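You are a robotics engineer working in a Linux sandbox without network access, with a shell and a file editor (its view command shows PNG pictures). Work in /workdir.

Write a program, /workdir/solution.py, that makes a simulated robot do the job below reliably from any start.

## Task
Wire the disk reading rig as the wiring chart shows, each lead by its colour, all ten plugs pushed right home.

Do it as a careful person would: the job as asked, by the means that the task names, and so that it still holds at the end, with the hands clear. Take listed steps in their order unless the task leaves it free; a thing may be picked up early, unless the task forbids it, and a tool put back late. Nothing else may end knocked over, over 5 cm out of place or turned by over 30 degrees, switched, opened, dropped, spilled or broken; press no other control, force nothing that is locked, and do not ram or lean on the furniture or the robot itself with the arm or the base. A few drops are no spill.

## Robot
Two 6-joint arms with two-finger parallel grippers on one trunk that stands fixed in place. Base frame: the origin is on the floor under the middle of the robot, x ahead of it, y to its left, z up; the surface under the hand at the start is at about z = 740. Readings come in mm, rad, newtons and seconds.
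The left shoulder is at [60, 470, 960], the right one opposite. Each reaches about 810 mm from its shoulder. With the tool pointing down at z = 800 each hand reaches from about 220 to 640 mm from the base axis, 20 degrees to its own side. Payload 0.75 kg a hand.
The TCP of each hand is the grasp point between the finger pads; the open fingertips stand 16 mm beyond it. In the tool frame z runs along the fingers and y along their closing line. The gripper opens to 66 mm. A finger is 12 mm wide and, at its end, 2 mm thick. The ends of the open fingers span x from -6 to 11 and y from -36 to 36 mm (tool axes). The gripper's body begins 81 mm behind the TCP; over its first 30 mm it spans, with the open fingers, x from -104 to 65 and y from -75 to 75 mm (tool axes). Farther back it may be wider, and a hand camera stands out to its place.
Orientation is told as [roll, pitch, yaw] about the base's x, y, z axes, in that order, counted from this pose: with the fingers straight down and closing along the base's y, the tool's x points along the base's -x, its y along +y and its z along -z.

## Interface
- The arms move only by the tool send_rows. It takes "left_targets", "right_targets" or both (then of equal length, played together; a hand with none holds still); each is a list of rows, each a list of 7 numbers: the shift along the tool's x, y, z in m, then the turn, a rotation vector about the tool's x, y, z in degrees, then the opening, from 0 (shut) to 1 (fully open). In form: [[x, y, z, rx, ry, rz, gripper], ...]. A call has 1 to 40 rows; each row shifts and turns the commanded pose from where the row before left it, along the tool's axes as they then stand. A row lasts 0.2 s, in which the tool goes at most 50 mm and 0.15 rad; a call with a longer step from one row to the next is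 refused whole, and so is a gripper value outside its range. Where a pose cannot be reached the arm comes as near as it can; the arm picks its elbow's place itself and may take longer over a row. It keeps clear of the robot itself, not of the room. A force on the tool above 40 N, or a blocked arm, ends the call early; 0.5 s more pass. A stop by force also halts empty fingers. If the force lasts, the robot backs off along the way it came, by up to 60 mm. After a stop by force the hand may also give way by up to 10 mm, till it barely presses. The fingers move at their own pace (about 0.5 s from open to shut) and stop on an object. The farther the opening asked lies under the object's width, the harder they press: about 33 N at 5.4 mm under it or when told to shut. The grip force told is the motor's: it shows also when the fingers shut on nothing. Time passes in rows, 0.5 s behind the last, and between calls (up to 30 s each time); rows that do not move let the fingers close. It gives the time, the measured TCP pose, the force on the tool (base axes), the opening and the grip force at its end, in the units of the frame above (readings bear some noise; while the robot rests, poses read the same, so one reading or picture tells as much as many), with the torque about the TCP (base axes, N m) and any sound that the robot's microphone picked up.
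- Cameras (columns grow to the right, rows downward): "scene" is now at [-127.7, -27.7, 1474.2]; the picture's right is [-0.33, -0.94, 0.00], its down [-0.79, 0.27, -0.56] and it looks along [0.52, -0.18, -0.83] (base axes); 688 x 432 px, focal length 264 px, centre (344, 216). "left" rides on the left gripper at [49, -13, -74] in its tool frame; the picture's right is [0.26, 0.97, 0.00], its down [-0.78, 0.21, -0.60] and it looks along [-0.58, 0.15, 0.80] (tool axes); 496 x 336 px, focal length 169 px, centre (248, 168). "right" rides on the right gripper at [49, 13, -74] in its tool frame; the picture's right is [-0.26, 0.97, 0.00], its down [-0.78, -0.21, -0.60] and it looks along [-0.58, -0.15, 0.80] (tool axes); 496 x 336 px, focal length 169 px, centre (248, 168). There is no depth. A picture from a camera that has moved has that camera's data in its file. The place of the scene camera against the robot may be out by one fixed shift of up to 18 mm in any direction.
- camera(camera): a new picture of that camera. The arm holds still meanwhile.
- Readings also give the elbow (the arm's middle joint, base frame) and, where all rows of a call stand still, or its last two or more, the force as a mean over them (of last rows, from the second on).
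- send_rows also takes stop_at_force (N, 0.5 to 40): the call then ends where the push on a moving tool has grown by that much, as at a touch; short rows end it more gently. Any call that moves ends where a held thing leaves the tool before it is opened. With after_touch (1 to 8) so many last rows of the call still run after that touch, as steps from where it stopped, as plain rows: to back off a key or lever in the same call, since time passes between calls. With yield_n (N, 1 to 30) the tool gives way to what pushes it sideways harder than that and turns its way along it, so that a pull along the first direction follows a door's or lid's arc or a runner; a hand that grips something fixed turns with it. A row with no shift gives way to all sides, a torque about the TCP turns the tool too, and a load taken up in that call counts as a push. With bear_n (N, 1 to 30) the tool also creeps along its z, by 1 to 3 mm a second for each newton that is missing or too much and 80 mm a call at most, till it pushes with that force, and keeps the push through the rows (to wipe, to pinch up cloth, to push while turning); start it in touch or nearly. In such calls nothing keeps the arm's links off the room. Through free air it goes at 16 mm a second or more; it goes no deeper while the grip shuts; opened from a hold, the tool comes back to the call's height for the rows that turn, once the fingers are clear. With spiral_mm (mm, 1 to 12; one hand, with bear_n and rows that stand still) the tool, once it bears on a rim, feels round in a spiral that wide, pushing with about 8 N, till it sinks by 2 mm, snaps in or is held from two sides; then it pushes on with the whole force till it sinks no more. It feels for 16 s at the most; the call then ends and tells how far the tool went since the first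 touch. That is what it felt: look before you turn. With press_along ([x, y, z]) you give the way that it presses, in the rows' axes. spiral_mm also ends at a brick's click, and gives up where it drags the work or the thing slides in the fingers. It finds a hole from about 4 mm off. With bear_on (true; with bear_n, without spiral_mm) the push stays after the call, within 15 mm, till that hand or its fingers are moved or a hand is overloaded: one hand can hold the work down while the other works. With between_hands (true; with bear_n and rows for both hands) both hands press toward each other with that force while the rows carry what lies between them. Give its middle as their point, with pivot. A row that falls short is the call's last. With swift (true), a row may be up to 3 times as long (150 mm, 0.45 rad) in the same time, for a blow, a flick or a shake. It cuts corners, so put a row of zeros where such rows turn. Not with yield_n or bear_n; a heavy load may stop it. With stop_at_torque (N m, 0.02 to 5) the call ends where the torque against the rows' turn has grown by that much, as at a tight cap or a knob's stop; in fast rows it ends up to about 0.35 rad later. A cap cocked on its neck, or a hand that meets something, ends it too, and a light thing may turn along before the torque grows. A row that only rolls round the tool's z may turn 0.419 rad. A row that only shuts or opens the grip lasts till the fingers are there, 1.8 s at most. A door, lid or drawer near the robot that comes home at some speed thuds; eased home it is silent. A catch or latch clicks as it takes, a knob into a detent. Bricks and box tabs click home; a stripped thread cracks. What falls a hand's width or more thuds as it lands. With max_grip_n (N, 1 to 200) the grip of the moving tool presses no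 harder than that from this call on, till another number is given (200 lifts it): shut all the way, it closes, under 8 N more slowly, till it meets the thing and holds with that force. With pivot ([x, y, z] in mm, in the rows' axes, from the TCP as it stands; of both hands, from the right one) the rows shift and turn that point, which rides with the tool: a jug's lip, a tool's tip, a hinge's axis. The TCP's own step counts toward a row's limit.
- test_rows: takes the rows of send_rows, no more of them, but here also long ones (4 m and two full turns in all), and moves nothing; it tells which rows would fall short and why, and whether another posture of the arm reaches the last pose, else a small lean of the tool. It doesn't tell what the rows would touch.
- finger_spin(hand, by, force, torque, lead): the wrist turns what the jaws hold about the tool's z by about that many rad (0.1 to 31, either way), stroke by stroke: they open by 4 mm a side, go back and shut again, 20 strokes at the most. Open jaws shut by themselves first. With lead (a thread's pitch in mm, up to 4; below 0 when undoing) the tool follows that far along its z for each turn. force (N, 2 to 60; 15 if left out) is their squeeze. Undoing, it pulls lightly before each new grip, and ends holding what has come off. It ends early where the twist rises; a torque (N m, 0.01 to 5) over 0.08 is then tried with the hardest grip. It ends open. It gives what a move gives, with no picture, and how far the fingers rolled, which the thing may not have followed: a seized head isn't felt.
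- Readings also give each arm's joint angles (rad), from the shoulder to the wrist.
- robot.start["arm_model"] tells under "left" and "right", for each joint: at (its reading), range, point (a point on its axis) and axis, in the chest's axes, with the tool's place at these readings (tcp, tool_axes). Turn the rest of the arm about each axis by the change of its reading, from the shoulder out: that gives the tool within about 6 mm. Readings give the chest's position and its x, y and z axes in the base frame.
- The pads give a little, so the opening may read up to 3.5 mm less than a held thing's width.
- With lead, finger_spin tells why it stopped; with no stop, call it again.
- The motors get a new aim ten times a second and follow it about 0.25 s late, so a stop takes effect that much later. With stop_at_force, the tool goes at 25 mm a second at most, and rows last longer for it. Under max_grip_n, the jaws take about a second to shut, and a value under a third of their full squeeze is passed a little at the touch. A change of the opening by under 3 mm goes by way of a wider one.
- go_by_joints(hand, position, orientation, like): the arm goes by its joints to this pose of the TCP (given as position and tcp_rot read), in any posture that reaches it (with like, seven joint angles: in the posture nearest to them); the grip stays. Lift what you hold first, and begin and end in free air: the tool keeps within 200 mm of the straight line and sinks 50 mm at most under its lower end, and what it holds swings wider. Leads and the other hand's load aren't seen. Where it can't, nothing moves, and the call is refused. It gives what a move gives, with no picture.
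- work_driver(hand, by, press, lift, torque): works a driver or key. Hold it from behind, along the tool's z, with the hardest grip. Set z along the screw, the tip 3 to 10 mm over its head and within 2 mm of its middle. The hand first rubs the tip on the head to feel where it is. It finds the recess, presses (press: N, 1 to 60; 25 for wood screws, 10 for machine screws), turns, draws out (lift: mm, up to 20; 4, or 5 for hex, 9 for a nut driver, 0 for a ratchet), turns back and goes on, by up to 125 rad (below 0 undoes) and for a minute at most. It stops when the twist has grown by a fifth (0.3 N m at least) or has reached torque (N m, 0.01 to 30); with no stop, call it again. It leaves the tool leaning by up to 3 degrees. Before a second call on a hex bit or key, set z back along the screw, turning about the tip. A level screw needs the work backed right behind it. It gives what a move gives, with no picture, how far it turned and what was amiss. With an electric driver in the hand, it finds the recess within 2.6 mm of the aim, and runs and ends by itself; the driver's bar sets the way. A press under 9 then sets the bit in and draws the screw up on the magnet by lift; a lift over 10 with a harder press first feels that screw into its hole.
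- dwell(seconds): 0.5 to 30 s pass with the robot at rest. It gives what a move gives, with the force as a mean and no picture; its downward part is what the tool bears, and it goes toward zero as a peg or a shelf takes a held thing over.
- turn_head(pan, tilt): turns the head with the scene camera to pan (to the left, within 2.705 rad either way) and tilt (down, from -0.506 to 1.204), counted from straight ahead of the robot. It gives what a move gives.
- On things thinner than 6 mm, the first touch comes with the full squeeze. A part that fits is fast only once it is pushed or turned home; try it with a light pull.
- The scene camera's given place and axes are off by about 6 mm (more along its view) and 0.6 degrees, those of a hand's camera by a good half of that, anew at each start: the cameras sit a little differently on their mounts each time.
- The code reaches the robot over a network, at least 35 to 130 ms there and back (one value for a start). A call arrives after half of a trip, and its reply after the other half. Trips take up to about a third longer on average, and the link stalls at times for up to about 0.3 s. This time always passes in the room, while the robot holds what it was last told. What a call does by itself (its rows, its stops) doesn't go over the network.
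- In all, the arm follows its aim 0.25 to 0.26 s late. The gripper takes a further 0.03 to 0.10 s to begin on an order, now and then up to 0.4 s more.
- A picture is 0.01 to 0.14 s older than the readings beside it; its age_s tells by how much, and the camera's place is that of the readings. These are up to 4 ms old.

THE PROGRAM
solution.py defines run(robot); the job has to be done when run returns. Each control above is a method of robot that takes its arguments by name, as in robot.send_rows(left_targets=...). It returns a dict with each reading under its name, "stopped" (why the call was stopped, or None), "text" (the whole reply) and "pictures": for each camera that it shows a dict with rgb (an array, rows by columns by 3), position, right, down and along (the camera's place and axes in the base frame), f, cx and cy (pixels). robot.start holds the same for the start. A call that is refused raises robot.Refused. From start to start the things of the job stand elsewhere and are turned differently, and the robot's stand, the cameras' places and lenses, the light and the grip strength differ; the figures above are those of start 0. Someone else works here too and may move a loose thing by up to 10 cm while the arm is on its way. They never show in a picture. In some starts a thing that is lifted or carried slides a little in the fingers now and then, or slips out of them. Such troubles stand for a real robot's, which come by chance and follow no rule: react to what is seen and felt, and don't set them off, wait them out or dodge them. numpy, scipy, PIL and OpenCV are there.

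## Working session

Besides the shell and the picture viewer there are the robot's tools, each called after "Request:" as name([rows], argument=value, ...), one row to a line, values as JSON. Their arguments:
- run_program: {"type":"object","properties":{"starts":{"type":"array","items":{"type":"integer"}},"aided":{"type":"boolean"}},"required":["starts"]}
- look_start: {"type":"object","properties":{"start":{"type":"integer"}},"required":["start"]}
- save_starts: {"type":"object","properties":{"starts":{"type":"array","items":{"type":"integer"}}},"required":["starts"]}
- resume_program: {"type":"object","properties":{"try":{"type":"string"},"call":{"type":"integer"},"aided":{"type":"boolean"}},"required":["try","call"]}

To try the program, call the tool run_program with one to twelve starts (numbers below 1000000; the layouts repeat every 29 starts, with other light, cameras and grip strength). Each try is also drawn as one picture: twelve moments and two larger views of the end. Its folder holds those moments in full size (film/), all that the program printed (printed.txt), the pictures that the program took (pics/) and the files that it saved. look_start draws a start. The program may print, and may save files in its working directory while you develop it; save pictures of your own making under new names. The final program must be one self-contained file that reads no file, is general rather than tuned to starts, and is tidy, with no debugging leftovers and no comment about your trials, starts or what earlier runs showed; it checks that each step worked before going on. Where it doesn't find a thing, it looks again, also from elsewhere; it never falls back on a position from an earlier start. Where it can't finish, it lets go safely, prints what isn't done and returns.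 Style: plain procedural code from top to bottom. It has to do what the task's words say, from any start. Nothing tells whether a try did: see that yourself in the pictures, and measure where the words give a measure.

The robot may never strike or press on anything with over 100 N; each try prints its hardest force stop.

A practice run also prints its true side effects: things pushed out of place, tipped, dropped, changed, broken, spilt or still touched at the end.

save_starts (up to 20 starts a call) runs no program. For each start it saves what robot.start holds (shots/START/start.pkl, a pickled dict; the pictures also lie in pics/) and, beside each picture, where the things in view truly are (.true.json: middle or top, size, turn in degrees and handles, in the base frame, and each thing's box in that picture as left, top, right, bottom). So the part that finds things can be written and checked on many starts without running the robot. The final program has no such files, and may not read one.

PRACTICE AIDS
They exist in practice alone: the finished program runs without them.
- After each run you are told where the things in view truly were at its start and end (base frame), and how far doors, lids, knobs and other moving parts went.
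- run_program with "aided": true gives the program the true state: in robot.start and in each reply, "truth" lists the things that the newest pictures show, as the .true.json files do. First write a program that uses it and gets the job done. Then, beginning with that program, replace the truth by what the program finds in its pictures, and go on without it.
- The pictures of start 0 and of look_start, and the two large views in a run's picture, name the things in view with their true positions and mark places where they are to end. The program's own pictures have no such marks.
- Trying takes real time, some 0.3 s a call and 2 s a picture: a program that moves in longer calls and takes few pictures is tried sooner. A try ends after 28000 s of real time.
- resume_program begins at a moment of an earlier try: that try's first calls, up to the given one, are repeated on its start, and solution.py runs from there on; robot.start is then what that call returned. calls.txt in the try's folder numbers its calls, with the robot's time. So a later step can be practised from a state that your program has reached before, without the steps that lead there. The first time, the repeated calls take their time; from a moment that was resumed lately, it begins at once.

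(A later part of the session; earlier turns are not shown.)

```bash
cd /workdir && cat src/a_geom.py src/b_finger.py src/c_rig.py
```

```text
from collections import Counter
from functools import partial
from itertools import product
from types import SimpleNamespace

import cv2
import numpy as np
from scipy.spatial.transform import Rotation

TABLE_Z = 740.0
HANDS = ("left", "right")
SIDE = {"left": 1, "right": -1}


# ---------------------------------------------------------------- geometry
# A pose is a 4 x 4 matrix in mm. A camera's axes are right, down and along.

def turn(vector):
    return cv2.Rodrigues(np.asarray(vector, float))[0]


def turn_vector(matrix):
    return Rotation.from_matrix(matrix[:3, :3]).as_rotvec()


def pose(place=(0, 0, 0), axes=np.eye(3)):
    result = np.eye(4)
    result[:3, :3], result[:3, 3] = axes, place
    return result


def nudge(six):
    return pose(six[:3], turn(six[3:]))


def inverse(frame):
    return pose(-frame[:3, :3].T @ frame[:3, 3], frame[:3, :3].T)


def apply(frame, points):
    return np.asarray(points, float) @ frame[:3, :3].T + frame[:3, 3]


def unit(vectors):
    return vectors / (np.linalg.norm(vectors, axis=-1, keepdims=True) + 1e-9)


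def given_camera(picture):
    axes = np.array([picture["right"], picture["down"], picture["along"]]).T
    return pose(picture["position"], Rotation.from_matrix(axes).as_matrix())


def project(picture, points):
    """The pixels of points that are given in the camera's axes."""
    middle = np.array([picture["cx"], picture["cy"]]) - 0.5
    return middle + picture["f"] * points[..., :2] / np.maximum(points[..., 2:], 1.0)


def sample(image, pixels):
    """An image's values at pixels of any array shape."""
    flat = np.clip(pixels, -9, 9999).reshape(-1, 2).astype(np.float32)
    grid = np.pad(flat, ((0, -len(flat) % 256 + 256), (0, 0))).reshape(-1, 256, 2)
    values = cv2.remap(image, grid, None, cv2.INTER_LINEAR, borderMode=cv2.BORDER_REPLICATE)
    return values.reshape(-1, *image.shape[2:])[:len(flat)].reshape(pixels.shape[:-1] + image.shape[2:])


def blur(image, sigma):
    return cv2.GaussianBlur(image.astype(np.float32), (0, 0), sigma)


def grey(picture):
    return picture["rgb"].astype(np.float32) @ np.float32([0.4, 0.4, 0.2])


def in_picture(picture, pixels, margin=2):
    size = np.array(picture["rgb"].shape[1::-1])
    return np.all((pixels > margin) & (pixels < size - 1 - margin), axis=-1)


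def fill_hull(mask, pixels):
    hull = cv2.convexHull(np.round(np.clip(pixels, -2000, 2500) * 8).astype(np.int32))
    cv2.fillConvexPoly(mask, hull, 1, shift=3)


def peak_offsets(scores, steps):
    """Where each row of scores peaks, between the steps, and how high."""
    rows = np.arange(len(scores))
    best = scores[:, 1:-1].argmax(1) + 1
    low, top, high = scores[rows, best - 1], scores[rows, best], scores[rows, best + 1]
    part = np.clip(0.5 * (high - low) / np.maximum(2 * top - low - high, 1e-6), -1, 1)
    return steps[best] + part * (steps[1] - steps[0]), top


def slopes(residuals, state):
    now = residuals(state)
    return now, np.array([(residuals(state + d) - now) / 1e-4 for d in 1e-4 * np.eye(len(state))]).T


def robust_step(residuals, state, weights, scale, prior):
    """One robust least squares step; prior is the precision of a belief that the state is zero.

    Gives the new state and its precision.
    """
    now, slope = slopes(residuals, state)
    step = np.zeros(len(state))
    for width in (6, 3, 1.5, 1, 1):
        w = weights / (1 + ((now + slope @ step) / (2 * scale * width)) ** 2) ** 2 / scale ** 2
        precision = slope.T * w @ slope + prior
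        step = np.linalg.solve(precision, -prior @ state - slope.T * w @ now)
    return state + step, precision


def within(*spreads):
    """The precision for these spreads: three in mm, then three in degrees."""
    return np.diag(1.0 / np.r_[spreads[:3], np.radians(spreads[3:])] ** 2)


# ---------------------------------------------------------------- the fingers in a hand's picture
# Points of the finger on the tool's +y side, with y counted from the finger's tip.

KNUCKLE = [(21.6, -43.0), (22.9, -46.0), (23.1, -50.0), (21.7, -53.7), (19.6, -56.5), (17.4, -58.0)]
FINGER_PARTS = [
    [(5.2, 0, 16), (-5.2, 0, 16), (14.7, 6, -37), (14.7, 26, -37), (-31, 7.5, -54), (-27, 7.5, -59), (-24, 27, -58)],
    [(x, y, z) for x, z in KNUCKLE + [(14.7, -37), (10, -58)] for y in (7, 26.6)],
    [(x, y, z) for x in (-22, 15.3) for y in (7.5, 27) for z in (-58, -84)],
]
# Edges with the darker side on their left as the camera sees that finger.
FINGER_EDGES = [
    [(5.5, 0.85, 14.2), (11.68, 17.77, -20.0)],
    [(-28.2, 6.75, -46.4), (-5.7, 0.1, 14.7)],
    [(-4.0, 0.0, 16.1), (4.0, 0.0, 15.9)],
    [(-19.6, 6.7, -52.5), (-3.6, 2.5, -6.9)],
    [(x, 26.6, z) for x, z in KNUCKLE[1:]],
    [(15.3, 26.7, -59.5), (14.95, 27.05, -68.5)],
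]


def on_finger(points, side, width):
    return (np.array(points, float) + [0, width / 2, 0]) * [1, side, 1]


def finger_mask(picture, mount, width, margin):
    mask = np.zeros(picture["rgb"].shape[:2], np.uint8)
    parts = [on_finger(part, side, width) for side in (-1, 1) for part in FINGER_PARTS]
    parts.append([(x, y, -80.0) for x in (-100, 25) for y in (-70, 70)])
    for part in parts:
        fill_hull(mask, project(picture, apply(inverse(mount), part)))
    return cv2.dilate(mask, np.ones((2 * margin + 1,) * 2, np.uint8))


def fit_mount(shots, nominal):
    """The camera's pose on the tool from (picture, opening) pairs, and the share of edges that fit."""
    starts, ends = [np.concatenate([np.array(e)[cut] for e in FINGER_EDGES]) for cut in (np.s_[:-1], np.s_[1:])]
    counts = np.clip(np.linalg.norm(ends - starts, axis=1) / 2, 2, 14).astype(int)
    line = np.concatenate([np.linspace(a, b, 2 * n + 1)[1::2] for a, b, n in zip(starts, ends, counts)])
    ahead = np.repeat(unit(ends - starts), counts, axis=0)
    points = np.array([[np.concatenate([on_finger(line + k * side * ahead, side, width) for side in (-1, 1)])
                        for _, width in shots] for k in (0, 0.2)])
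    first = shots[0][0]

    def outline(state):
        here, there = project(first, apply(inverse(nominal @ nudge(state)), points))
        return here, unit(there - here) @ [[0, -1], [1, 0]]

    def contrast(images, pixels, normals, reach):
        return np.array([(sample(image, p + reach * n) - sample(image, p - reach * n)) * in_picture(first, p)
                         for image, p, n in zip(images, pixels, normals)])

    logs = [np.log(grey(picture) + 15) for picture, _ in shots]
    state = np.zeros(6)
    for span, step, sigma in ((15, 1.5, 3.0), (2, 0.5, 1.5)):
        images = [blur(image, sigma) for image in logs]
        ticks = np.arange(-span, span + 0.1, step)
        tries = [state + [x, y, z, 0, 0, 0] for x in ticks for y in ticks for z in ticks * 1.3]
        state = max(tries, key=lambda s: np.clip(contrast(images, *outline(s), sigma), -0.3, 0.5).sum())
    images = [blur(grey(picture), 0.7) for picture, _ in shots]
    for reach in (4, 3, 2, 2):
        pixels, normals = outline(state)
        steps = np.arange(-reach, reach + 0.1, 0.5)
        scores = contrast(images, pixels[:, :, None] + steps[:, None] * normals[:, :, None], normals[:, :, None], 0.8)
        offsets, heights = peak_offsets(scores.reshape(-1, len(steps)), steps)
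        weights = np.clip(heights / 15, 0, 1) ** 2
        state, _ = robust_step(lambda s: ((outline(s)[0] - pixels) * normals).sum(-1).ravel() - offsets,
                               state, weights / 12, 0.4, within(8, 8, 8, 0.3, 0.3, 0.3))
    fits = (abs(offsets) < 1) & (weights > 0.3)
    return nominal @ nudge(state), fits[in_picture(first, pixels).ravel()].mean()


# ---------------------------------------------------------------- the row of devices
# The rig's frame: the origin is on the table under the middle of the computer's face, x runs into
# the sockets, y to the left and z up. A hand's camera finds its own pose from the faces' lettering.

SOCKET_Z, LABEL_Z = 40.0, 56.3
HOLES = {"network": (12.9, 9.2), "data": (13.2, 5.7), "video": (15.2, 5.7), "power": (6.5, 6.5)}
# box: middle y, width, depth, height. title: words, z, type size. sockets: label, y, type size, kind.
DEVICES = {
    "switch": dict(box=(287, 96, 75, 66), top=(60, 90, 140), face=35, ink=125, title=("NETWORK SWITCH", 12.0, 8.35),
                   sockets=[("1", 315, 14, "network"), ("2", 283, 14, "network"), ("3", 253, 14, "network")]),
    "dock": dict(box=(173, 96, 40, 66), top=(130, 140, 148), face=56, ink=135, title=("DISK DOCK", 12.0, 14.0),
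                 sockets=[("CHARGE", 197, 6.8, "data"), ("DATA", 159, 11.1, "data")]),
    "computer": dict(box=(0, 214, 100, 68), top=(75, 78, 82), face=34, ink=145, title=("MINI COMPUTER", 12.35, 15.0),
                     sockets=[("NET", 85, 14.1, "network"), ("FAST", 47, 11.5, "data"), ("SLOW", 9, 9.7, "data"),
                              ("VIDEO", -36, 9.4, "video"), ("19 V", -82, 13.8, "power")]),
    "screen": dict(box=(-177, 104, 55, 66), top=(225, 225, 215), face=118, ink=20, title=("TEST SCREEN", 12.1, 12.2),
                   sockets=[("VIDEO", -153, 9.4, "video"), ("12 V", -203, 13.8, "power")]),
    "supply": dict(box=(-297, 104, 130, 72), top=(70, 125, 85), face=47, ink=143, title=("BENCH SUPPLY", 13.25, 11.0),
                   sockets=[("19 V", -263, 13.8, "power"), ("12 V", -297, 13.8, "power"),
                            ("5 V", -331, 13.8, "power")]),
}
SOCKETS = {f"{name} {label}": (y, kind) for name, device in DEVICES.items() for label, y, _, kind in device["sockets"]}
LETTERS = {  # advance and pen strokes (x y x y ...) in hundredths of the type size
    "A": (72.2, "10 6 36 63 62 6, 20 23 52 23"),
    "B": (72.2, "42 35 57 30 61 20 57 10 44 6 14 6 14 63 44 63 54 60 57 52 54 41 42 35 14 35"),
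    "C": (72.2, "62 52 53 62 39 64 22 60 12 46 11 34 13 20 23 8 39 5 54 8 63 19"),
    "D": (72.2, "14 6 14 63 36 63 52 58 60 46 62 35 59 20 51 9 37 6 14 6"),
    "E": (66.7, "56 63 14 63 14 6 57 6, 14 35 52 35"),
    "F": (61.1, "52 63 14 63 14 6, 14 31 50 31"),
    "G": (77.8, "63 53 54 62 40 64 22 60 12 46 11 34 13 20 23 8 40 5 55 8 65 14 65 31 45 31"),
    "H": (72.2, "14 6 14 63, 58 6 58 63, 14 35 58 35"),
    "I": (27.8, "14 6 14 63"),
    "K": (72.2, "14 6 14 63, 56 63 16 27, 35 38 59 6"),
    "L": (61.1, "14 63 14 6 53 6"),
    "M": (83.3, "13 6 13 63 19 63 42 8 64 63 70 63 70 6"),
    "N": (72.2, "13 6 13 63 17 63 55 6 59 6 59 63"),
    "O": (77.8, "39 64 22 60 12 46 11 34 13 20 23 8 39 5 55 8 65 20 67 34 66 46 56 60 39 64"),
    "P": (66.7, "14 6 14 63 40 63 52 59 56 47 52 35 40 30 14 30"),
    "R": (72.2, "14 6 14 63 44 63 56 59 60 48 56 37 44 32 14 32, 43 30 59 6"),
    "S": (66.7, "53 55 46 63 33 64 18 62 12 51 18 41 33 36 50 31 56 20 50 8 33 5 17 7 10 15"),
    "T": (61.1, "7 63 54 63, 30.5 63 30.5 6"),
    "U": (72.2, "13 63 13 24 19 9 35 5 52 9 59 24 59 63"),
    "V": (66.7, "9 63 33 6 58 63"),
    "W": (94.4, "8 63 26 6 47 62 68 6 86 63"),
    "Y": (66.7, "11 63 33 32 56 63, 33 32 33 6"),
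    "1": (55.6, "11 54 30 63 30 5, 11 5 47 5"),
    "2": (55.6, "11 54 17 62 28 64 40 61 44 50 38 38 18 21 10 6 46 6"),
    "3": (55.6, "11 55 17 62 28 64 40 61 43 51 38 39 25 35 40 31 45 19 40 8 28 4 15 7 10 15"),
    "5": (55.6, "45 63 15 63 12 36 22 39 31 40 42 35 46 23 41 9 28 4 16 7 11 14"),
    "9": (55.6, "45 45 38 31 26 29 14 33 10 46 15 60 27 64 40 59 45 45 45 30 40 10 27 4 17 6 12 13"),
    " ": (27.8, ""),
}
KERNING = {"AT": 7.4, "TA": 7.4, "FA": 5.5, "LY": 9.2}


def text_strokes(text):
    """The pen strokes of a line of bold sans type of size 1, about its middle."""
    strokes, at = [], 0.0
    for k, letter in enumerate(text):
        advance, pen = LETTERS[letter]
        strokes += [np.array(s.split(), float).reshape(-1, 2) + [at, 0] for s in pen.split(",") if s]
        at += advance - KERNING.get(text[k:k + 2], 0)
    return [(s - [at / 2, 34.5]) / 100 for s in strokes]


def face_pixels(places, scale):
    """Where (y, z) lies in a head-on drawing of the faces with that many pixels to the mm."""
    return ([400, 110] - np.asarray(places, float)) * scale - 0.5


def draw_faces():
    """The faces seen head on at 2 pixels to the mm, and the (y, z, width) of their marks."""
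    fine = 12
    image = np.full((150 * fine, 810 * fine), 50, np.uint8)
    marks = []

    def spots(places):
        return np.round(face_pixels(places, fine)).astype(np.int32)

    square = np.array([(-0.5, -0.5), (-0.5, 0.5), (0.5, 0.5), (0.5, -0.5)])
    circle = np.array([(np.cos(a) / 2, np.sin(a) / 2) for a in np.arange(0, 6.28, 0.1)])
    for device in DEVICES.values():
        middle, width, _, height = device["box"]
        cv2.fillPoly(image, [spots(square * (width + 12, height + 30) + (middle, height / 2))], device["face"])
        words = [(device["title"][0], middle, *device["title"][1:])]
        for label, y, size, kind in device["sockets"]:
            words.append((label, y, LABEL_Z, size))
            for rim, shade in ((1.1, 115), (0, 29)):
                shape = (circle if kind == "power" else square) * np.add(HOLES[kind], rim)
                cv2.fillPoly(image, [spots(shape + (y, SOCKET_Z))], shade)
            marks.append((y, SOCKET_Z, HOLES[kind][0] + 5))
        for text, y, z, size in words:
            strokes = [s * (-size, size) + (y, z) for s in text_strokes(text)]
            cv2.polylines(image, [spots(s) for s in strokes], False, device["ink"], round(0.13 * size * fine))
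            length = np.ptp(np.concatenate(strokes)[:, 0]) + 4
            count = max(1, round(length / 9))
            marks += [(y + (k - (count - 1) / 2) * (length - 12) / max(count - 1, 1), z, 12) for k in range(count)]
    return cv2.resize(image.astype(np.float32), None, fx=2 / fine, fy=2 / fine, interpolation=cv2.INTER_AREA), marks


FACES, MARKS = draw_faces()
FACE_POINTS = np.stack(np.meshgrid(0, 399.75 - np.arange(1620) / 2, 109.75 - np.arange(300) / 2), -1)[:, 0]
FACE_POINTS = FACE_POINTS.transpose(1, 0, 2)
FACES_BLURRED = {sigma: blur(FACES, sigma) - blur(FACES, np.hypot(sigma, 6)) for sigma in (1.2, 1.7, 2.3, 3.0, 4.0)}


def match_marks(picture, camera, hidden, reach):
    """Marks found within reach (mm) of where the camera's pose puts them: points, pixels and weights."""
    to_camera = inverse(camera)
    pixels = np.clip(project(picture, apply(to_camera, FACE_POINTS)), -9, 9999).astype(np.float32)
    seen = in_picture(picture, pixels) & (cv2.remap(hidden, pixels, None, cv2.INTER_NEAREST) == 0)
    view = cv2.remap(grey(picture), pixels, None, cv2.INTER_CUBIC) * seen
    view = (blur(view, 0.8) / (blur(seen, 0.8) + 1e-3) - blur(view, 6) / (blur(seen, 6) + 1e-3)) * seen
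    slack = int(2 * reach)
    steps = np.arange(-slack, slack + 1) / 2
    found = []
    for y, z, width in MARKS:
        column, row = np.round(face_pixels((y, z), 2)).astype(int)
        half = int(width + (10 if reach > 8 else 0))
        window = np.s_[row - 13:row + 14, column - half:column + half + 1]
        sharpness = np.linalg.norm(pixels[row, column + 1] - pixels[row, column - 1])
        if seen[window].mean() < (0.8 if reach > 8 else 0.95) or sharpness < 0.42:
            continue
        drawn = FACES_BLURRED[min(FACES_BLURRED, key=lambda s: abs(s - np.hypot(0.8, 1.6 / sharpness)))]
        around = view[row - 13 - slack:row + 14 + slack, column - half - slack:column + half + 1 + slack]
        scores = cv2.matchTemplate(around, drawn[window], cv2.TM_CCOEFF_NORMED)
        i, j = np.unravel_index(scores.argmax(), scores.shape)
        if scores[i, j] > 0.62 and 0 < min(i, j) and max(i, j) < 2 * slack:
            shift = peak_offsets(np.array([scores[i], scores[:, j]]), steps)[0]
            point = FACE_POINTS[row, column]
            pixel = project(picture, apply(to_camera, point - [0, *shift]))
            found.append([*point, *pixel, min(1, 0.1 / (1.001 - scores[i, j])) ** 2])
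    found = np.reshape(found, (-1, 6))
    return found[:, :3], found[:, 3:5], found[:, 5]


def shifted(tool, six):
    """A pose shifted, and turned about its own origin, in the outer frame's axes."""
    return pose(tool[:3, 3] + six[:3], turn(six[3:]) @ tool[:3, :3])


def fit_to_faces(picture, tool, mount, hidden, prior, reach):
    """The correction of a tool's pose in the rig's frame that its picture shows, with its precision."""
    state = np.zeros(6)
    chance = np.random.default_rng(0)
    for reach in [r for r in (35, 12) if r < 2 * reach] + [5, 1.5]:
        points, pixels, weights = match_marks(picture, shifted(tool, state) @ mount, hidden, reach)
        if len(points) < 6:
            return None

        def misses(s):
            return (project(picture, apply(inverse(shifted(tool, s) @ mount), points)) - pixels).ravel()

        scale = 1.0 if reach > 8 else 0.25
        if reach > 2:
            now, slope = slopes(misses, state)
            picks = 2 * chance.integers(len(points), size=(400, 3))
            picks = np.c_[picks, picks + 1]
            across = slope[picks].transpose(0, 2, 1) / scale ** 2
            tries = np.linalg.solve(across @ slope[picks] + prior,
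                                    -across @ now[picks][..., None] - (prior @ state)[:, None])[..., 0]
            left = ((now + tries @ slope.T) ** 2).reshape(400, -1, 2).sum(2)
            state = state + tries[np.exp(-left / (4 * scale) ** 2).sum(1).argmax()]
        for _ in range(2):
            near = np.linalg.norm(misses(state).reshape(-1, 2), axis=1) < 8 * scale
            state, precision = robust_step(misses, state, np.repeat(weights * near, 2), scale, prior)
    good = np.linalg.norm(misses(state).reshape(-1, 2), axis=1) < 0.7
    return (state, precision) if good.sum() >= max(6, 0.6 * len(good)) else None


def find_rig(picture):
    """The rig's rough pose in the base frame from the colours in a scene picture, and the match."""
    points, colours = [], []
    for device in DEVICES.values():
        middle, width, depth, height = device["box"]
        for y in middle + np.linspace(-1, 1, 6) * (width / 2 - 6):
            points += [(x, y, height) for x in np.linspace(6, depth - 6, 3)] + [(0, y, 22), (0, y, 46), (-15, y, 0)]
            colours += [device["top"]] * 3 + [np.multiply(device["top"], (0.65, 0.58, 0.5))] * 2 + [(180, 150, 100)]
    opponents = np.float32([[0.3, 0.3, 0.3], [1, 0, -1], [-1, 2, -1]]).T
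    wanted = np.log(np.array(colours) + 10.0) @ opponents
    wanted = unit((wanted - wanted.mean(0)).ravel())
    image = np.log(blur(picture["rgb"], 0.8) + 10) @ opponents
    to_camera = inverse(given_camera(picture))
    best = (-1.0, pose((530, 0, TABLE_Z)))
    for span, step in ((300, 12), (15, 3)):
        ticks = np.arange(-span, span + 1, step)
        places = best[1][:3, 3] + [(x, y, 0) for x in ticks * 0.6 for y in ticks]
        for yaw in np.radians(np.arange(-10, 11, 2)):
            axes = turn((0, 0, yaw))
            seen = sample(image, project(picture, apply(to_camera, places[:, None] + points @ axes.T)))
            scores = unit((seen - seen.mean(1, keepdims=True)).reshape(len(places), -1)) @ wanted
            if scores.max() > best[0]:
                best = (scores.max(), pose(places[scores.argmax()], axes))
    return best[1], best[0]
```

```bash
cd /workdir && cat src/d_plug.py
```

```text
# ---------------------------------------------------------------- plugs in a picture
# A plug's frame: the origin is where the metal tip leaves the body, x runs along the tip and z up.

PLUGS = {  # the body's length, width and height, its corners' radius and the tip's length
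    "yellow": (30.3, 14.0, 13.0, 2.3, 12.5),
    "blue": (31.7, 16.7, 10.3, 2.0, 9.5),
    "grey": (32.5, 20.5, 12.3, 2.1, 8.5),
    "black": (29.6, 11.8, 11.8, 3.0, 10.5),
    "red": (29.6, 11.8, 11.8, 3.0, 10.5),
}
CABLE, LINKS = 4.0, 28  # a cable's thickness, and a good half of its length in steps of 6 mm
CONTRASTS = {  # by what shares a cable is brighter than the wood in red, green and blue, where it shows thin and thick
    "yellow": ((0.0, 0.0, -0.33), (0.16, 0.16, -0.48)),
    "blue": ((-0.42, -0.32, 0.08), (-0.6, -0.3, 0.55)),
    "grey": ((-0.17, -0.07, 0.11), (-0.05, 0.1, 0.42)),
    "black": ((-0.5, -0.5, -0.52), (-0.75, -0.72, -0.66)),
    "red": ((-0.16, -0.42, -0.42), (0.04, -0.58, -0.52)),
}
LEAD_AREA = np.array([(-330, -450), (-3, 372)])  # the corners of the table's part in front of the devices
CORNERS = np.array([(x, y, z) for x in (-1, 1) for y in (-1, 1) for z in (-1, 1)])
OCTANT = unit(np.array([(x, y, 3 - x - y) for x in range(4) for y in range(4 - x)], float))
RING = np.array([(0, np.cos(a), np.sin(a)) for a in np.arange(16) * np.pi / 8])


def cone(x0, radius0, x1, radius1):
    return np.r_[RING * radius0 + [x0, 0, 0], RING * radius1 + [x1, 0, 0]]


def plug_parts(colour):
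    """Points whose hulls are the body, the boot and the start of the cable."""
    length, width, height, radius, _ = PLUGS[colour]
    body = CORNERS[:, None] * (np.array([length, width, height]) / 2 - radius + radius * OCTANT)
    return [body.reshape(-1, 3) - [length / 2, 0, 0], cone(-length, 3.9, -length - 13, 2.3),
            cone(-length - 13, 2, -length - 24, 2)]


def on_level(picture, pixels, height):
    """Where the lines of sight through these pixels come down to that height."""
    camera = picture["camera"]
    flat = (pixels + 0.5 - np.array([picture["cx"], picture["cy"]])) / picture["f"]
    rays = flat @ camera[:3, :2].T + camera[:3, 2]
    return camera[:3, 3] + rays * (height - camera[2, 3]) / np.minimum(rays[..., 2:], -1e-3)


def likeness(picture, colour):
    """From 0 to 1 for each pixel, how like the lead's colour it is. The table serves as white card."""
    if "tones" not in picture:
        logs = np.log(blur(picture["rgb"], 0.6) + 10)
        spots = on_level(picture, np.indices(logs.shape[:2])[::-1].transpose(1, 2, 0), 0)
        table = (abs(spots[..., 0] + 130) < 120) & (abs(spots[..., 1]) < 350) & (picture["fingers"] == 0)
        wood = np.median(logs[table], axis=0) if table.sum() > 500 else np.log([200, 170, 120])
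        picture["tones"] = (logs - wood).astype(np.float32)
    r, g, b = np.moveaxis(picture["tones"], -1, 0)
    tests = {
        "yellow": [(g - b - 0.3) / 0.5, (0.6 - r + g) / 0.3],
        "blue": [(b - r - 0.85) / 0.4],
        "grey": [(b - r - 0.12) / 0.2, (1.05 - b + r) / 0.25, (g + 1.0) / 0.3, (0.15 - r + g) / 0.1],
        "shaded grey": [(b - r - 0.06) / 0.2, (1.05 - b + r) / 0.25, (g + 1.7) / 0.3, (0.15 - r + g) / 0.1],
        "black": [(-r - 0.55) / 0.35, (-b - 0.1) / 0.3, (0.5 - r + g) / 0.2, (0.5 - g + b) / 0.2],
        "red": [(r - g - 0.25) / 0.4],
        "wood": [(0.25 - abs(r - g)) / 0.1, (0.3 - abs(b - r)) / 0.15, (g + 1.1) / 0.3],
    }
    like = np.clip(np.min(tests[colour], axis=0), 0, 1)
    if colour == "black":  # the fingers and the faces are as dark, but brown or green
        like *= 0.5 + 0.5 * np.clip(np.minimum((b - r - 0.12) / 0.15, (0.28 + r + b - 2 * g) / 0.14), 0, 1)
    return like


def outline_points(picture, plug, parts):
    """Points of the plug, in its own frame, that lie on its outline, and their normals in the picture."""
    pixels = [project(picture, apply(inverse(picture["camera"]) @ plug, part)).astype(np.float32) for part in parts]
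    hulls = [cv2.convexHull(p, returnPoints=False)[:, 0] for p in pixels]
    found = []
    for own, other in ((0, 1), (1, 0)):
        loop = np.r_[hulls[own], hulls[own][0]]
        sides = np.diff(pixels[own][loop], axis=0)
        run = np.r_[0, np.cumsum(np.linalg.norm(sides, axis=1))]
        for at in np.arange(0, run[-1], max(1.0, run[-1] / 110)):
            k = np.searchsorted(run, at, "right") - 1
            share = (at - run[k]) / (run[k + 1] - run[k])
            point = parts[own][loop[k]] * (1 - share) + parts[own][loop[k + 1]] * share
            pixel = (pixels[own][loop[k]] + share * sides[k]).tolist()
            covered = cv2.pointPolygonTest(pixels[other][hulls[other]], pixel, True) > -1.5
            if not covered and point[0] > parts[1][:, 0].min() + 1:
                found.append([*point, sides[k, 1], -sides[k, 0], 0.4 if own else 1])
    found = np.reshape(found, (-1, 6))
    return found[:, :3], unit(found[:, 3:5]), found[:, 5]


def behind_fingers(picture, points):
    """Which of these points the fingers hide from the picture's camera."""
    if "tool" not in picture:
        return np.zeros(len(points), bool)
    ends, eye = apply(inverse(picture["tool"]), points), (inverse(picture["tool"]) @ picture["camera"])[:3, 3]
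    x, y, z = (ends + np.linspace(0.02, 0.6, 30)[:, None, None] * (eye - ends)).T
    rise = 16.5 - z
    inside = (rise > 0) & (x > -6 - 0.37 * rise) & (x < 6 + 0.18 * rise) & (abs(y) > picture["width"] / 2 + 0.11 * rise)
    masked = sample(picture["fingers"], project(picture, apply(inverse(picture["camera"]), points))) > 0
    return np.where(np.linalg.norm(ends - [0, 0, 16], axis=1) < 36, inside.any(1), masked)


def fit_plug(picture, colour, plug, prior, reaches=(4, 2.5, 2)):
    """Fit a plug's outline to the picture, from a pose near it, with the prior in the plug's axes.

    Gives the pose, the share of the outline that is in view and the share of that which fits.
    """
    parts, image = plug_parts(colour), blur(picture["rgb"], 0.6)
    like = np.dstack([likeness(picture, colour), likeness(picture, colour.replace("grey", "shaded grey"))])
    to_camera = inverse(picture["camera"])
    middle = pose((-PLUGS[colour][0] / 2, 0, 0))
    state = np.zeros(6)

    def placed(s):
        return plug @ middle @ nudge(s) @ inverse(middle)

    for reach in reaches:
        points, normals, worth = outline_points(picture, placed(state), parts)
        pixels = project(picture, apply(to_camera @ placed(state), points))
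        seen = in_picture(picture, pixels, 3) & ~behind_fingers(picture, apply(placed(state), points))
        if seen.sum() < 8:
            return plug, 0.0, 0.0
        steps = np.arange(-reach, reach + 0.1, 0.5)
        across = normals[:, None]
        line = pixels[:, None] + steps[:, None] * across
        change = np.linalg.norm(sample(image, line + 0.7 * across) - sample(image, line - 0.7 * across), axis=-1)
        border = sample(like, line - 1.4 * across) - sample(like, line + 1.4 * across)
        border = np.where(points[:, 2:] > -1, border[..., 0], border[..., 1])  # a plug's sides are in the shade
        offsets, heights = peak_offsets(change * np.clip(border / 0.4, 0, 1), steps)
        weights = np.clip(heights / (6 if colour == "black" else 12), 0, 1) * seen
        state, _ = robust_step(
            lambda s: ((project(picture, apply(to_camera @ placed(s), points)) - pixels) * normals).sum(1) - offsets,
            state, weights * worth / 8, max(0.3, reach / 7), prior)
    fits = (abs(offsets) < 1.2) & (weights > 0.4)
    return placed(state), np.average(seen, weights=worth), np.average(fits, weights=worth * seen)


def fit_lying(picture, colour, plug, slides, reaches):
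    """The best fit of a plug on the table, begun from several places along it, since its tip can pass for its body."""
    fits = [fit_plug(picture, colour, plug @ pose((x, 0, 0)), within(4, 4, 0.3, 1, 1, 8), reaches) for x in slides]
    return max(fits, key=lambda fit: fit[2] * min(1, fit[1] / 0.8))


def lying_plugs(picture, colour, reach=330):
    """The plugs of a colour that lie on the table in view: (pose, quality) pairs, the best first."""
    length, width, height, _, tip = PLUGS[colour]
    camera, cell, half = picture["camera"], 1.5, 40
    ticks = np.arange(-reach, reach, cell)
    ground = np.stack(np.meshgrid(ticks + camera[0, 3], ticks + camera[1, 3], height / 2), -1)[:, :, 0]
    pixels = project(picture, apply(inverse(camera), ground))
    seen = in_picture(picture, pixels) & (sample(picture["fingers"], pixels) == 0) & (ground[..., 0] < -3)
    seen &= apply(inverse(camera), ground)[..., 2] > 20
    like = sample(likeness(picture, colour), pixels) * seen
    votes = np.pad((2 * like - 1) * seen, 2 * half).astype(np.float32)
    thick = blur(like, 4 / cell)
    thick[blur(sample(likeness(picture, "wood"), pixels) * seen, 10) < 0.2 * blur(seen, 10)] = 0
    thick[np.linalg.norm(ground - camera[:3, 3], axis=-1) > 3.5 * camera[2, 3]] = 0
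    thick[np.any((ground[..., :2] < LEAD_AREA[0]) | (ground[..., :2] > LEAD_AREA[1]), axis=-1)] = 0
    parts = [part + [length / 2, 0, 0] for part in plug_parts(colour)]
    metal = CORNERS * [tip / 2, width / 2 - 2, 2.5] + [(length + tip) / 2, 0, 0]
    found = []
    for _ in range(14):
        row, column = np.unravel_index(thick.argmax(), thick.shape)
        if thick[row, column] < 0.55:
            break
        cv2.circle(thick, (int(column), int(row)), int(16 / cell), 0, -1)
        around = votes[row + half - 8:row + 3 * half + 9, column + half - 8:column + 3 * half + 9]
        best = (0.0, None)
        for yaw in np.radians(np.arange(0, 360, 8)):
            there = pose(ground[row, column], turn((0, 0, yaw)))
            masks = np.zeros((4, 2 * half + 1, 2 * half + 1), np.uint8)
            for mask, part in zip(masks, parts + [metal]):
                rays = apply(there, part) - camera[:3, 3]
                spots = camera[:3, 3] + rays * (height / 2 - camera[2, 3]) / rays[:, 2:]
                fill_hull(mask, (spots - there[:3, 3])[:, :2] / cell + half)
            tail = (masks[1] | masks[2]) > masks[0]
            rim = cv2.dilate(masks.max(0), np.ones((7, 7), np.uint8)) > masks[:4 if colour == "grey" else 3].max(0)
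            stamp = 0.4 * masks[0] / masks[0].sum() + 0.15 * tail / max(tail.sum(), 1) - 0.45 * rim / rim.sum()
            _, score, _, at = cv2.minMaxLoc(cv2.matchTemplate(around, stamp.astype(np.float32), cv2.TM_CCORR))
            score *= 1 if np.cos(yaw) > -0.2 else 0.85  # plugs seldom point away from the devices
            if score > best[0]:
                best = (score, pose((*(np.array(at) - 8) * cell, 0)) @ there @ pose((length / 2, 0, 0)))
        if best[0] > 0.4:
            plug, in_view, fitting = fit_lying(picture, colour, best[1], (0, -5), (4, 2.5, 2))
            found.append((plug, min(1, in_view / 0.8) * fitting * best[0]))
    kept = []
    for plug, quality in sorted(found, key=lambda pair: -pair[1]):
        middles = [apply(p, (-length / 2, 0, 0)) for p in [plug] + [other for other, _ in kept]]
        if quality > 0.2 and all(np.linalg.norm(m - middles[0]) > 11 for m in middles[1:]):
            kept.append((plug, quality))
    return kept


def seen_at(picture, image, points, unseen):
    """An image's values at points over the table, or the given value where the picture doesn't show the table."""
    pixels = project(picture, apply(inverse(picture["camera"]), points))
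    seen = in_picture(picture, pixels) & (sample(picture["fingers"], pixels) == 0)
    return np.where(seen & (on_level(picture, pixels, 0)[..., 0] < -6), sample(image, pixels), unseen)


def cable_maps(picture):
    """For each colour, from 0 to 1 for each pixel, how like that cable it stands out from the wood around it."""
    if "cables" not in picture:
        image = blur(picture["rgb"], 0.6) + 5
        wood = (likeness(picture, "wood") * np.exp(3 * np.minimum(picture["tones"][..., 1], 0)) + 1e-6)[..., None]
        contrast = image * blur(wood, 7)[..., None] / blur(image * wood, 7) - 1
        likes = np.clip([np.max([1.15 - 1.5 * np.linalg.norm(contrast - usual, axis=-1) / np.linalg.norm(usual)
                                 for usual in np.linspace(*ends, 4)], axis=0) for ends in CONTRASTS.values()], 0, 1)
        margins = np.clip(1.3 * (likes - np.sort(likes, axis=0)[-2]), 0, 1)
        picture["cables"] = {colour: blur(margin, 0.7) for colour, margin in zip(CONTRASTS, margins)}
    return picture["cables"]


def follow_cable(picture, colour, plug):
    """Poses 6 mm apart along a lying plug's half of the cable, their x toward the plug, and how plainly each shows.

    Many smooth courses are followed at once, so that the best one bridges places where the cable is hidden.
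    """
    lines, bends = cable_maps(picture)[colour], np.linspace(-0.6, 0.6, 25)
    starts = apply(plug, [(-PLUGS[colour][0] - 13, y, 0) for y in range(-4, 5)])
    courses = np.c_[starts, np.full(9, turn_vector(plug)[2]), np.ones(9)][:, None]
    scores = -np.linspace(-0.7, 0.7, 9) ** 2
    for k in range(LINKS):
        x, y, _, heading, _ = courses[:, -1].T[..., None]
        heading = heading + bends
        ends = np.dstack([x - 6 * np.cos(heading), y - 6 * np.sin(heading), np.full_like(heading, max(2.5, 6 - k))])
        plain = seen_at(picture, lines, np.array([ends, (ends + courses[:, -1:, :3]) / 2]), 0.15).mean(0)
        totals = (scores[:, None] + plain - 4 * bends ** 2).ravel()
        steps = np.dstack([ends, heading, plain]).reshape(-1, 5)
        order = np.argsort(-totals)[:4000]
        cells = np.round(steps[order][:, [0, 1, 3]] / [1.5, 1.5, 0.12]) @ [1e6, 1e3, 1]
        kept = order[np.sort(np.unique(cells, return_index=True)[1])[:500]]
        courses, scores = np.concatenate([courses[kept // len(bends)], steps[kept, None]], axis=1), totals[kept]
    course = courses[0, 1:1 + np.argmax(np.cumsum(courses[0, :, 4] - 0.25))]
    return [pose(step[:3], turn((0, 0, step[3]))) for step in course], course[:, 4]


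def study(picture, colour, plug):
    """A lying plug as seen: with its cable, and with a map of what else there is on the table."""
    _, width, height, _, tip = PLUGS[colour]
    cable, plain = follow_cable(picture, colour, plug)
    parts = [apply(plug, part) for part in plug_parts(colour)[:2] + [CORNERS * [tip, width / 2 - 1, height / 2 - 1]]]
    parts += [apply(link, cone(7, 2.5, -1, 2.5)) for link, shown in zip(cable, plain) if shown > 0.3]
    body, own = np.zeros((2, *picture["fingers"].shape), np.uint8)
    for mask, part in [(body, parts[0])] + [(own, part) for part in parts]:
        fill_hull(mask, project(picture, apply(inverse(picture["camera"]), part)))
    likes = {other: likeness(picture, other) for other in PLUGS}
    dark_lines = cv2.morphologyEx(picture["tones"][..., 1], cv2.MORPH_BLACKHAT, np.ones((9, 9), np.uint8))
    beside = np.maximum(3 * np.max(list(likes.values()), axis=0) - 1, 5 * dark_lines - 2)
    alike = ("grey", "black") if colour in ("grey", "black") else (colour,)
    on_top = 3 * (np.max([like for other, like in likes.items() if other not in alike], axis=0) - likes[colour]) - 1
    edge = np.ones((5, 5), np.uint8)
    clutter = np.clip(beside * (1 - cv2.dilate(own, edge)) + on_top * cv2.erode(body, edge), 0, 1)
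    return SimpleNamespace(colour=colour, plug=plug, picture=picture, cable=cable, plain=plain, clutter=clutter)


def clutter_in(seen, frame, first, last, half_width):
    """How many square mm of a patch of the table, given in that frame, have something else on or over them."""
    patch = [(x, y, 0) for x in np.arange(first, last, 1.5) for y in np.arange(-half_width, half_width, 1.5)]
    spots = apply(frame, patch) * [1, 1, 0]
    return 2.25 * max(seen_at(seen.picture, seen.clutter, spots + [0, 0, z], 0.03).sum() for z in (3, 12))


def cover(seen):
    length, width, _, _, tip = PLUGS[seen.colour]
    return clutter_in(seen, seen.plug, -length, tip, width / 2)


def course_of(seen):
    """Points 2 mm apart along a seen plug and its cable. The last three for each link belong to the cable."""
    body = apply(seen.plug, [(-back, 0, 2) for back in np.arange(6, PLUGS[seen.colour][0] + 13, 2)])
    return np.concatenate([body] + [apply(link, [(4, 0, 0), (2, 0, 0), (0, 0, 0)]) for link in seen.cable])


def lies_under(seen, colour, count=None):
    """Whether a cable of that colour passes over a seen plug's course, or over so many of its first points."""
    maps = cable_maps(seen.picture)
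    return seen_at(seen.picture, maps[colour] - maps[seen.colour], course_of(seen)[:count], 0).max() > 0.33


def gaps(points, others):
    """How far, as seen from above and up to 30 mm, each of the points is from the nearest of the others."""
    return np.linalg.norm((points[:, None] - others)[..., :2], axis=-1).min(axis=1, initial=30)


def encloses(loop, point):
    return cv2.pointPolygonTest(loop[:, :2].astype(np.float32), point[:2].tolist(), False) > 0


def cable_aside(picture, colour, tool):
    """How far along the closing line of a tool's pose a cable lies from its fingertips, or None."""
    steps = np.arange(-9, 9.1, 0.5)
    points = apply(tool, [[(x, y + side, 16) for x in range(-6, 9, 2) for side in (-1.5, 0, 1.5)] for y in steps])
    scores = seen_at(picture, likeness(picture, colour), points * [1, 1, 0] + [0, 0, 3], 0).mean(1) - abs(steps) / 100
    return steps[scores.argmax()] if scores.max() > 0.15 else None
```

```bash
cd /workdir && cat src/f_arm.py src/g_setup.py
```

```text
# ---------------------------------------------------------------- the arms
# "read" poses are the motors' in the base frame; "true" poses are the tool's in the rig's frame.

DOWN = np.diag([-1.0, 1.0, -1.0])
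JOINTS = [0, 1, 3, 4, 5, 6]
FULL_OPENING = 66.0
# How far each joint's aim has to lead it against its friction, going down and going up.
LEADS = np.array([(-3, 3), (-25, 13), (-9, 8), (-3, 3), (-4, 4), (-3, 3)]) / 1000
LOCAL_ERROR = np.r_[1.5, 1.5, 1.5, np.radians([0.6, 0.6, 0.6])]


def leaning(tilt):
    """The tool's axes with the fingers leaning forward by so many degrees."""
    return turn((0, -np.radians(tilt), 0)) @ DOWN


def new_arm(robot, name):
    model = robot.start["arm_model"][name]
    chest = np.array(robot.start["chest position"], float)
    arm = SimpleNamespace(
        robot=robot, name=name, opening=FULL_OPENING, rig=pose((0, 0, TABLE_Z)), heard="", parked=False,
        zero=np.array(model["at"])[JOINTS], limits=np.array(model["range"])[JOINTS],
        points=np.array(model["point"])[JOINTS] + chest, axes=unit(np.array(model["axis"], float)[JOINTS]),
        tool=pose(model["tcp"] + chest, Rotation.from_matrix(np.array(model["tool_axes"]).T).as_matrix()),
        error=np.zeros(54),
        doubt=np.diag(np.r_[LOCAL_ERROR, 20, 20, 5, 0.003, 0.003, 0.03, 3, 3, 3, 0.04, 0.04, 0.04,
                            np.full(36, 0.012)] ** 2))
    take_reading(arm, robot.start)
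    arm.aim, arm.fixed_at = pose(arm.read[:3, 3], DOWN), arm.joints
    arm.mount = inverse(arm.read) @ given_camera(robot.start["pictures"][name])
    return arm


def forward(arm, joints):
    """The read pose at these joint angles, and its Jacobian."""
    frame, axes, points = np.eye(4), [], []
    for axis, point, angle in zip(arm.axes, arm.points, joints - arm.zero):
        axes.append(frame[:3, :3] @ axis)
        points.append(apply(frame, point))
        rotation = turn(axis * angle)
        frame = frame @ pose(point - rotation @ point, rotation)
    tool = frame @ arm.tool
    return tool, np.r_[np.cross(axes, tool[:3, 3] - points).T, np.transpose(axes)]


def difference(goal, start):
    return np.r_[goal[:3, 3] - start[:3, 3], turn_vector(goal[:3, :3] @ start[:3, :3].T)]


def solve_joints(arm, goal, joints):
    """Joint angles near the given ones for a read pose, or None where it is out of reach."""
    for _ in range(40):
        tool, jacobian = forward(arm, joints)
        step = np.linalg.lstsq(jacobian, difference(goal, tool), rcond=None)[0]
        joints = joints + step * min(1, 0.4 / (abs(step).max() + 1e-12))
        joints[2] = max(joints[2], 0.05)
        if abs(step).max() < 1e-6:
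            return joints
    return None


def take_reading(arm, reply):
    axes = Rotation.from_euler("xyz", reply[arm.name + "_tcp_rot"]).as_matrix() @ DOWN
    arm.read = pose(reply[arm.name + "_position"], axes)
    told = np.array(reply[arm.name + "_joint angles"])[JOINTS]
    exact = solve_joints(arm, arm.read, told)
    arm.joints = told if exact is None else exact
    arm.width = reply[arm.name + "_grip_width"]
    arm.force = np.array(reply[arm.name + "_ft_force"], float)
    arm.heard += str(reply.get("heard") or "")


def error_terms(arm, joints):
    """The matrix that turns an arm's error values into the step from its read pose to its true one.

    They are: a part that fades as the arm moves, the rig's misplacement, an offset that rides with
    the tool, and joint errors that vary with the posture.
    """
    tool, jacobian = forward(arm, joints)
    tool = inverse(arm.rig) @ tool
    misplaced = np.eye(6)
    misplaced[:3, 3:] = np.cross(np.eye(3), tool[:3, 3]).T
    jacobian = np.kron(np.eye(2), arm.rig[:3, :3].T) @ jacobian
    posture = np.r_[1, 2 * (tool[2, :3] - [-0.5, 0, -0.87]), joints[1] - 0.5, joints[3] + 0.5]
    return np.c_[np.eye(6), misplaced, np.kron(np.eye(2), tool[:3, :3]), np.kron(posture, jacobian)]


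def true_pose(arm):
    return shifted(inverse(arm.rig) @ arm.read, error_terms(arm, arm.joints) @ arm.error)


def joints_for(arm, goal):
    """The joint readings at which the tool truly stands at the goal, the wrist bent its usual way, or None."""
    wrist = apply(arm.rig @ goal, (0, 0, -200)) - arm.points[1]
    waist = np.arctan2(-SIDE[arm.name] * wrist[1], wrist[0])
    joints = np.array([waist, 0.6, 1.2, 0, 1.3, waist])
    for _ in range(3):
        joints = solve_joints(arm, arm.rig @ shifted(goal, -error_terms(arm, joints) @ arm.error), joints)
        if joints is None:
            return None
        if joints[4] < 0:
            joints[3:] = joints[3] + np.pi, -joints[4], joints[5] + np.pi
        joints = (joints + np.pi) % (2 * np.pi) - np.pi
    return joints if np.all((joints > arm.limits[:, 0] + 0.02) & (joints < arm.limits[:, 1] - 0.02)) else None


def path(arm, start, goal, speed):
    """Read poses one row apart between two sets of joint angles, at that many mm a second.

    The tool goes straight, and turns as evenly moving joints would turn it.
    """
    way = difference(forward(arm, goal)[0], arm.aim)
    length = max(np.linalg.norm(way[:3]), 300 * np.linalg.norm(way[3:]))
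    shares = np.linspace(0, 1, int(max(length / (0.2 * speed), np.linalg.norm(goal - start) / 0.17)) + 2)
    while True:
        aims = [pose(arm.aim[:3, 3] + s * way[:3], forward(arm, start + s * (goal - start))[0][:3, :3]) for s in shares]
        if all(np.linalg.norm(difference(a, b)[3:]) < 0.14 for a, b in zip(aims, aims[1:])):
            return aims[1:]
        shares = np.linspace(0, 1, len(shares) + 1)


def send(arm, aims, **options):
    """Lead the arm's aim through read poses. False if the robot stopped on the way."""
    for first in range(0, len(aims), 40):
        part = aims[first:first + 40]
        steps = [inverse(before) @ aim for before, aim in zip([arm.aim] + part, part)]
        rows = [[*(step[:3, 3] / 1000).tolist(), *np.degrees(turn_vector(step)).tolist(), arm.opening / FULL_OPENING]
                for step in steps]
        reply = arm.robot.send_rows(**{arm.name + "_targets": rows}, **options)
        take_reading(arm, reply)
        arm.aim = part[-1]
        if reply["stopped"] or "out of reach" in reply["text"]:
            arm.aim = arm.read
            return False
    return True


def drive(arm, joints, speed):
    """Bring the joints to these readings, aiming beyond them by what their friction takes.

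    Rows are steps from the robot's aim, which is not told. Where the joints come to rest corrects
    the belief about it.
    """
    start = solve_joints(arm, arm.aim, arm.joints)
    if start is None:
        start, arm.aim = arm.joints, forward(arm, arm.joints)[0]
    moving = abs(joints - arm.joints) > 0.001
    aimed = np.where(moving, joints + np.where(joints < arm.joints, *LEADS.T), start)
    aims = path(arm, start, aimed, speed)
    went = send(arm, aims + aims[-1:])
    if went and np.linalg.norm(arm.force) < 12:
        short = (joints - arm.joints) * moving
        arm.aim = forward(arm, aimed - short + 0.5 * np.clip(short, -0.015, 0.015))[0]
    return went


def travel(arm, goal, speed=150):
    joints = joints_for(arm, goal)
    return joints is not None and drive(arm, joints, speed)


def set_opening(arm, opening):
    arm.opening = float(opening)
    return send(arm, [arm.aim] * 3)


def take_picture(arm, camera):
    reply = arm.robot.camera(camera=camera)
    arm.heard += str(reply.get("heard") or "")
    return reply["pictures"][camera]


def look(arm):
    """A hand's picture with its camera's true pose. Lettering in it refines the arm's error values."""
    picture = take_picture(arm, arm.name)
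    picture["fingers"] = finger_mask(picture, arm.mount, arm.width, 2)
    keep = np.ones(len(arm.error))
    keep[:6] = np.exp(-0.01 - np.linalg.norm(arm.joints - arm.fixed_at) / 0.6)
    arm.error, arm.doubt, arm.fixed_at = arm.error * keep, arm.doubt * np.outer(keep, keep), arm.joints
    arm.doubt[:6, :6] += np.diag(LOCAL_ERROR ** 2 * (1 - keep[:6] ** 2))
    terms = error_terms(arm, arm.joints)
    spread = terms @ arm.doubt @ terms.T
    prior = np.linalg.inv(spread)
    reach = 2 * np.sqrt(np.trace(spread[:3, :3]) + true_pose(arm)[0, 3] ** 2 * np.trace(spread[4:, 4:]))
    fit = fit_to_faces(picture, true_pose(arm), arm.mount, picture["fingers"], prior, reach)
    if fit:
        gain = arm.doubt @ terms.T @ prior
        arm.error = arm.error + gain @ fit[0]
        arm.doubt = arm.doubt - gain @ (spread - np.linalg.inv(fit[1])) @ gain.T
        arm.doubt = (arm.doubt + arm.doubt.T) / 2
    picture.update(located=bool(fit), tool=true_pose(arm), camera=true_pose(arm) @ arm.mount, width=arm.width)
    return picture


# ---------------------------------------------------------------- getting ready

class GiveUp(Exception):
    """Something that the whole job depends on has failed."""


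def park(arm, tilt=60):
    """Take the hand up and out to its own side."""
    goal = pose((400, 330 * SIDE[arm.name], TABLE_Z + 310), leaning(tilt))
    joints = solve_joints(arm, goal, np.array([0.7, -0.3, 2.2, -1.0, 0.7, 1.4]))
    arm.parked = drive(arm, joints, 220) or drive(arm, joints, 120)


def calibrate_camera(arm):
    """Find how the hand's camera truly sits on the tool from the fingers in its pictures."""
    fits = []
    for tilt in (60, 75, 35):
        shots = []
        arm.opening = 50
        park(arm, tilt)
        for opening in (50, 12):
            set_opening(arm, opening)
            shots.append((take_picture(arm, arm.name), arm.width))
        fits.append(fit_mount(shots, arm.mount))
        if fits[-1][1] > 0.65:
            break
    arm.mount, share = max(fits, key=lambda fit: fit[1])
    return share > 0.4


def locate_rig(robot, arms):
    """Find the row of devices with the scene camera, turning the head where it isn't seen."""
    for pan, tilt in ((0.0, 0.9), (0.4, 0.75), (-0.4, 0.75)):
        robot.turn_head(pan=pan, tilt=tilt)
        rig, match = find_rig(take_picture(arms[0], "scene"))
        if match > 0.55:
            for arm in arms:
                arm.rig = rig
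            return True
    return False


def get_ready(robot, arms):
    if not all([calibrate_camera(arm) for arm in arms]):
        raise GiveUp("a hand's camera doesn't show its fingers")
    if not locate_rig(robot, arms):
        raise GiveUp("the row of devices isn't to be seen")


def call_in(arms, arm):
    """Make this the arm at work: the other one parks, and this one gets its bearings on the rig."""
    for other in arms:
        if other is not arm:
            withdraw(other)
    if not arm.parked:
        return True
    arm.parked, arm.opening = False, FULL_OPENING
    for x, y, z, tilt in ((-110, 190, 150, 30), (-90, 110, 120, 25), (-130, 250, 120, 15)):
        if travel(arm, pose((x, y * SIDE[arm.name], z), leaning(tilt)), 220) and look(arm)["located"]:
            return True
    park(arm)
    return False


def rise(arm, height):
    """Take the hand up to that height, and a little back where it is close to the faces or to its full reach."""
    tool = true_pose(arm)
    up = height - tool[2, 3]
    for back in (np.clip(tool[0, 3] + 75, 0, 20), 30, 60):
        if up < 5 or travel(arm, pose((-back, 0, up)) @ tool, 60 if tool[2, 3] < 80 else 120):
            return


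def withdraw(arm):
    if not arm.parked:
        rise(arm, 160)
        park(arm)
```

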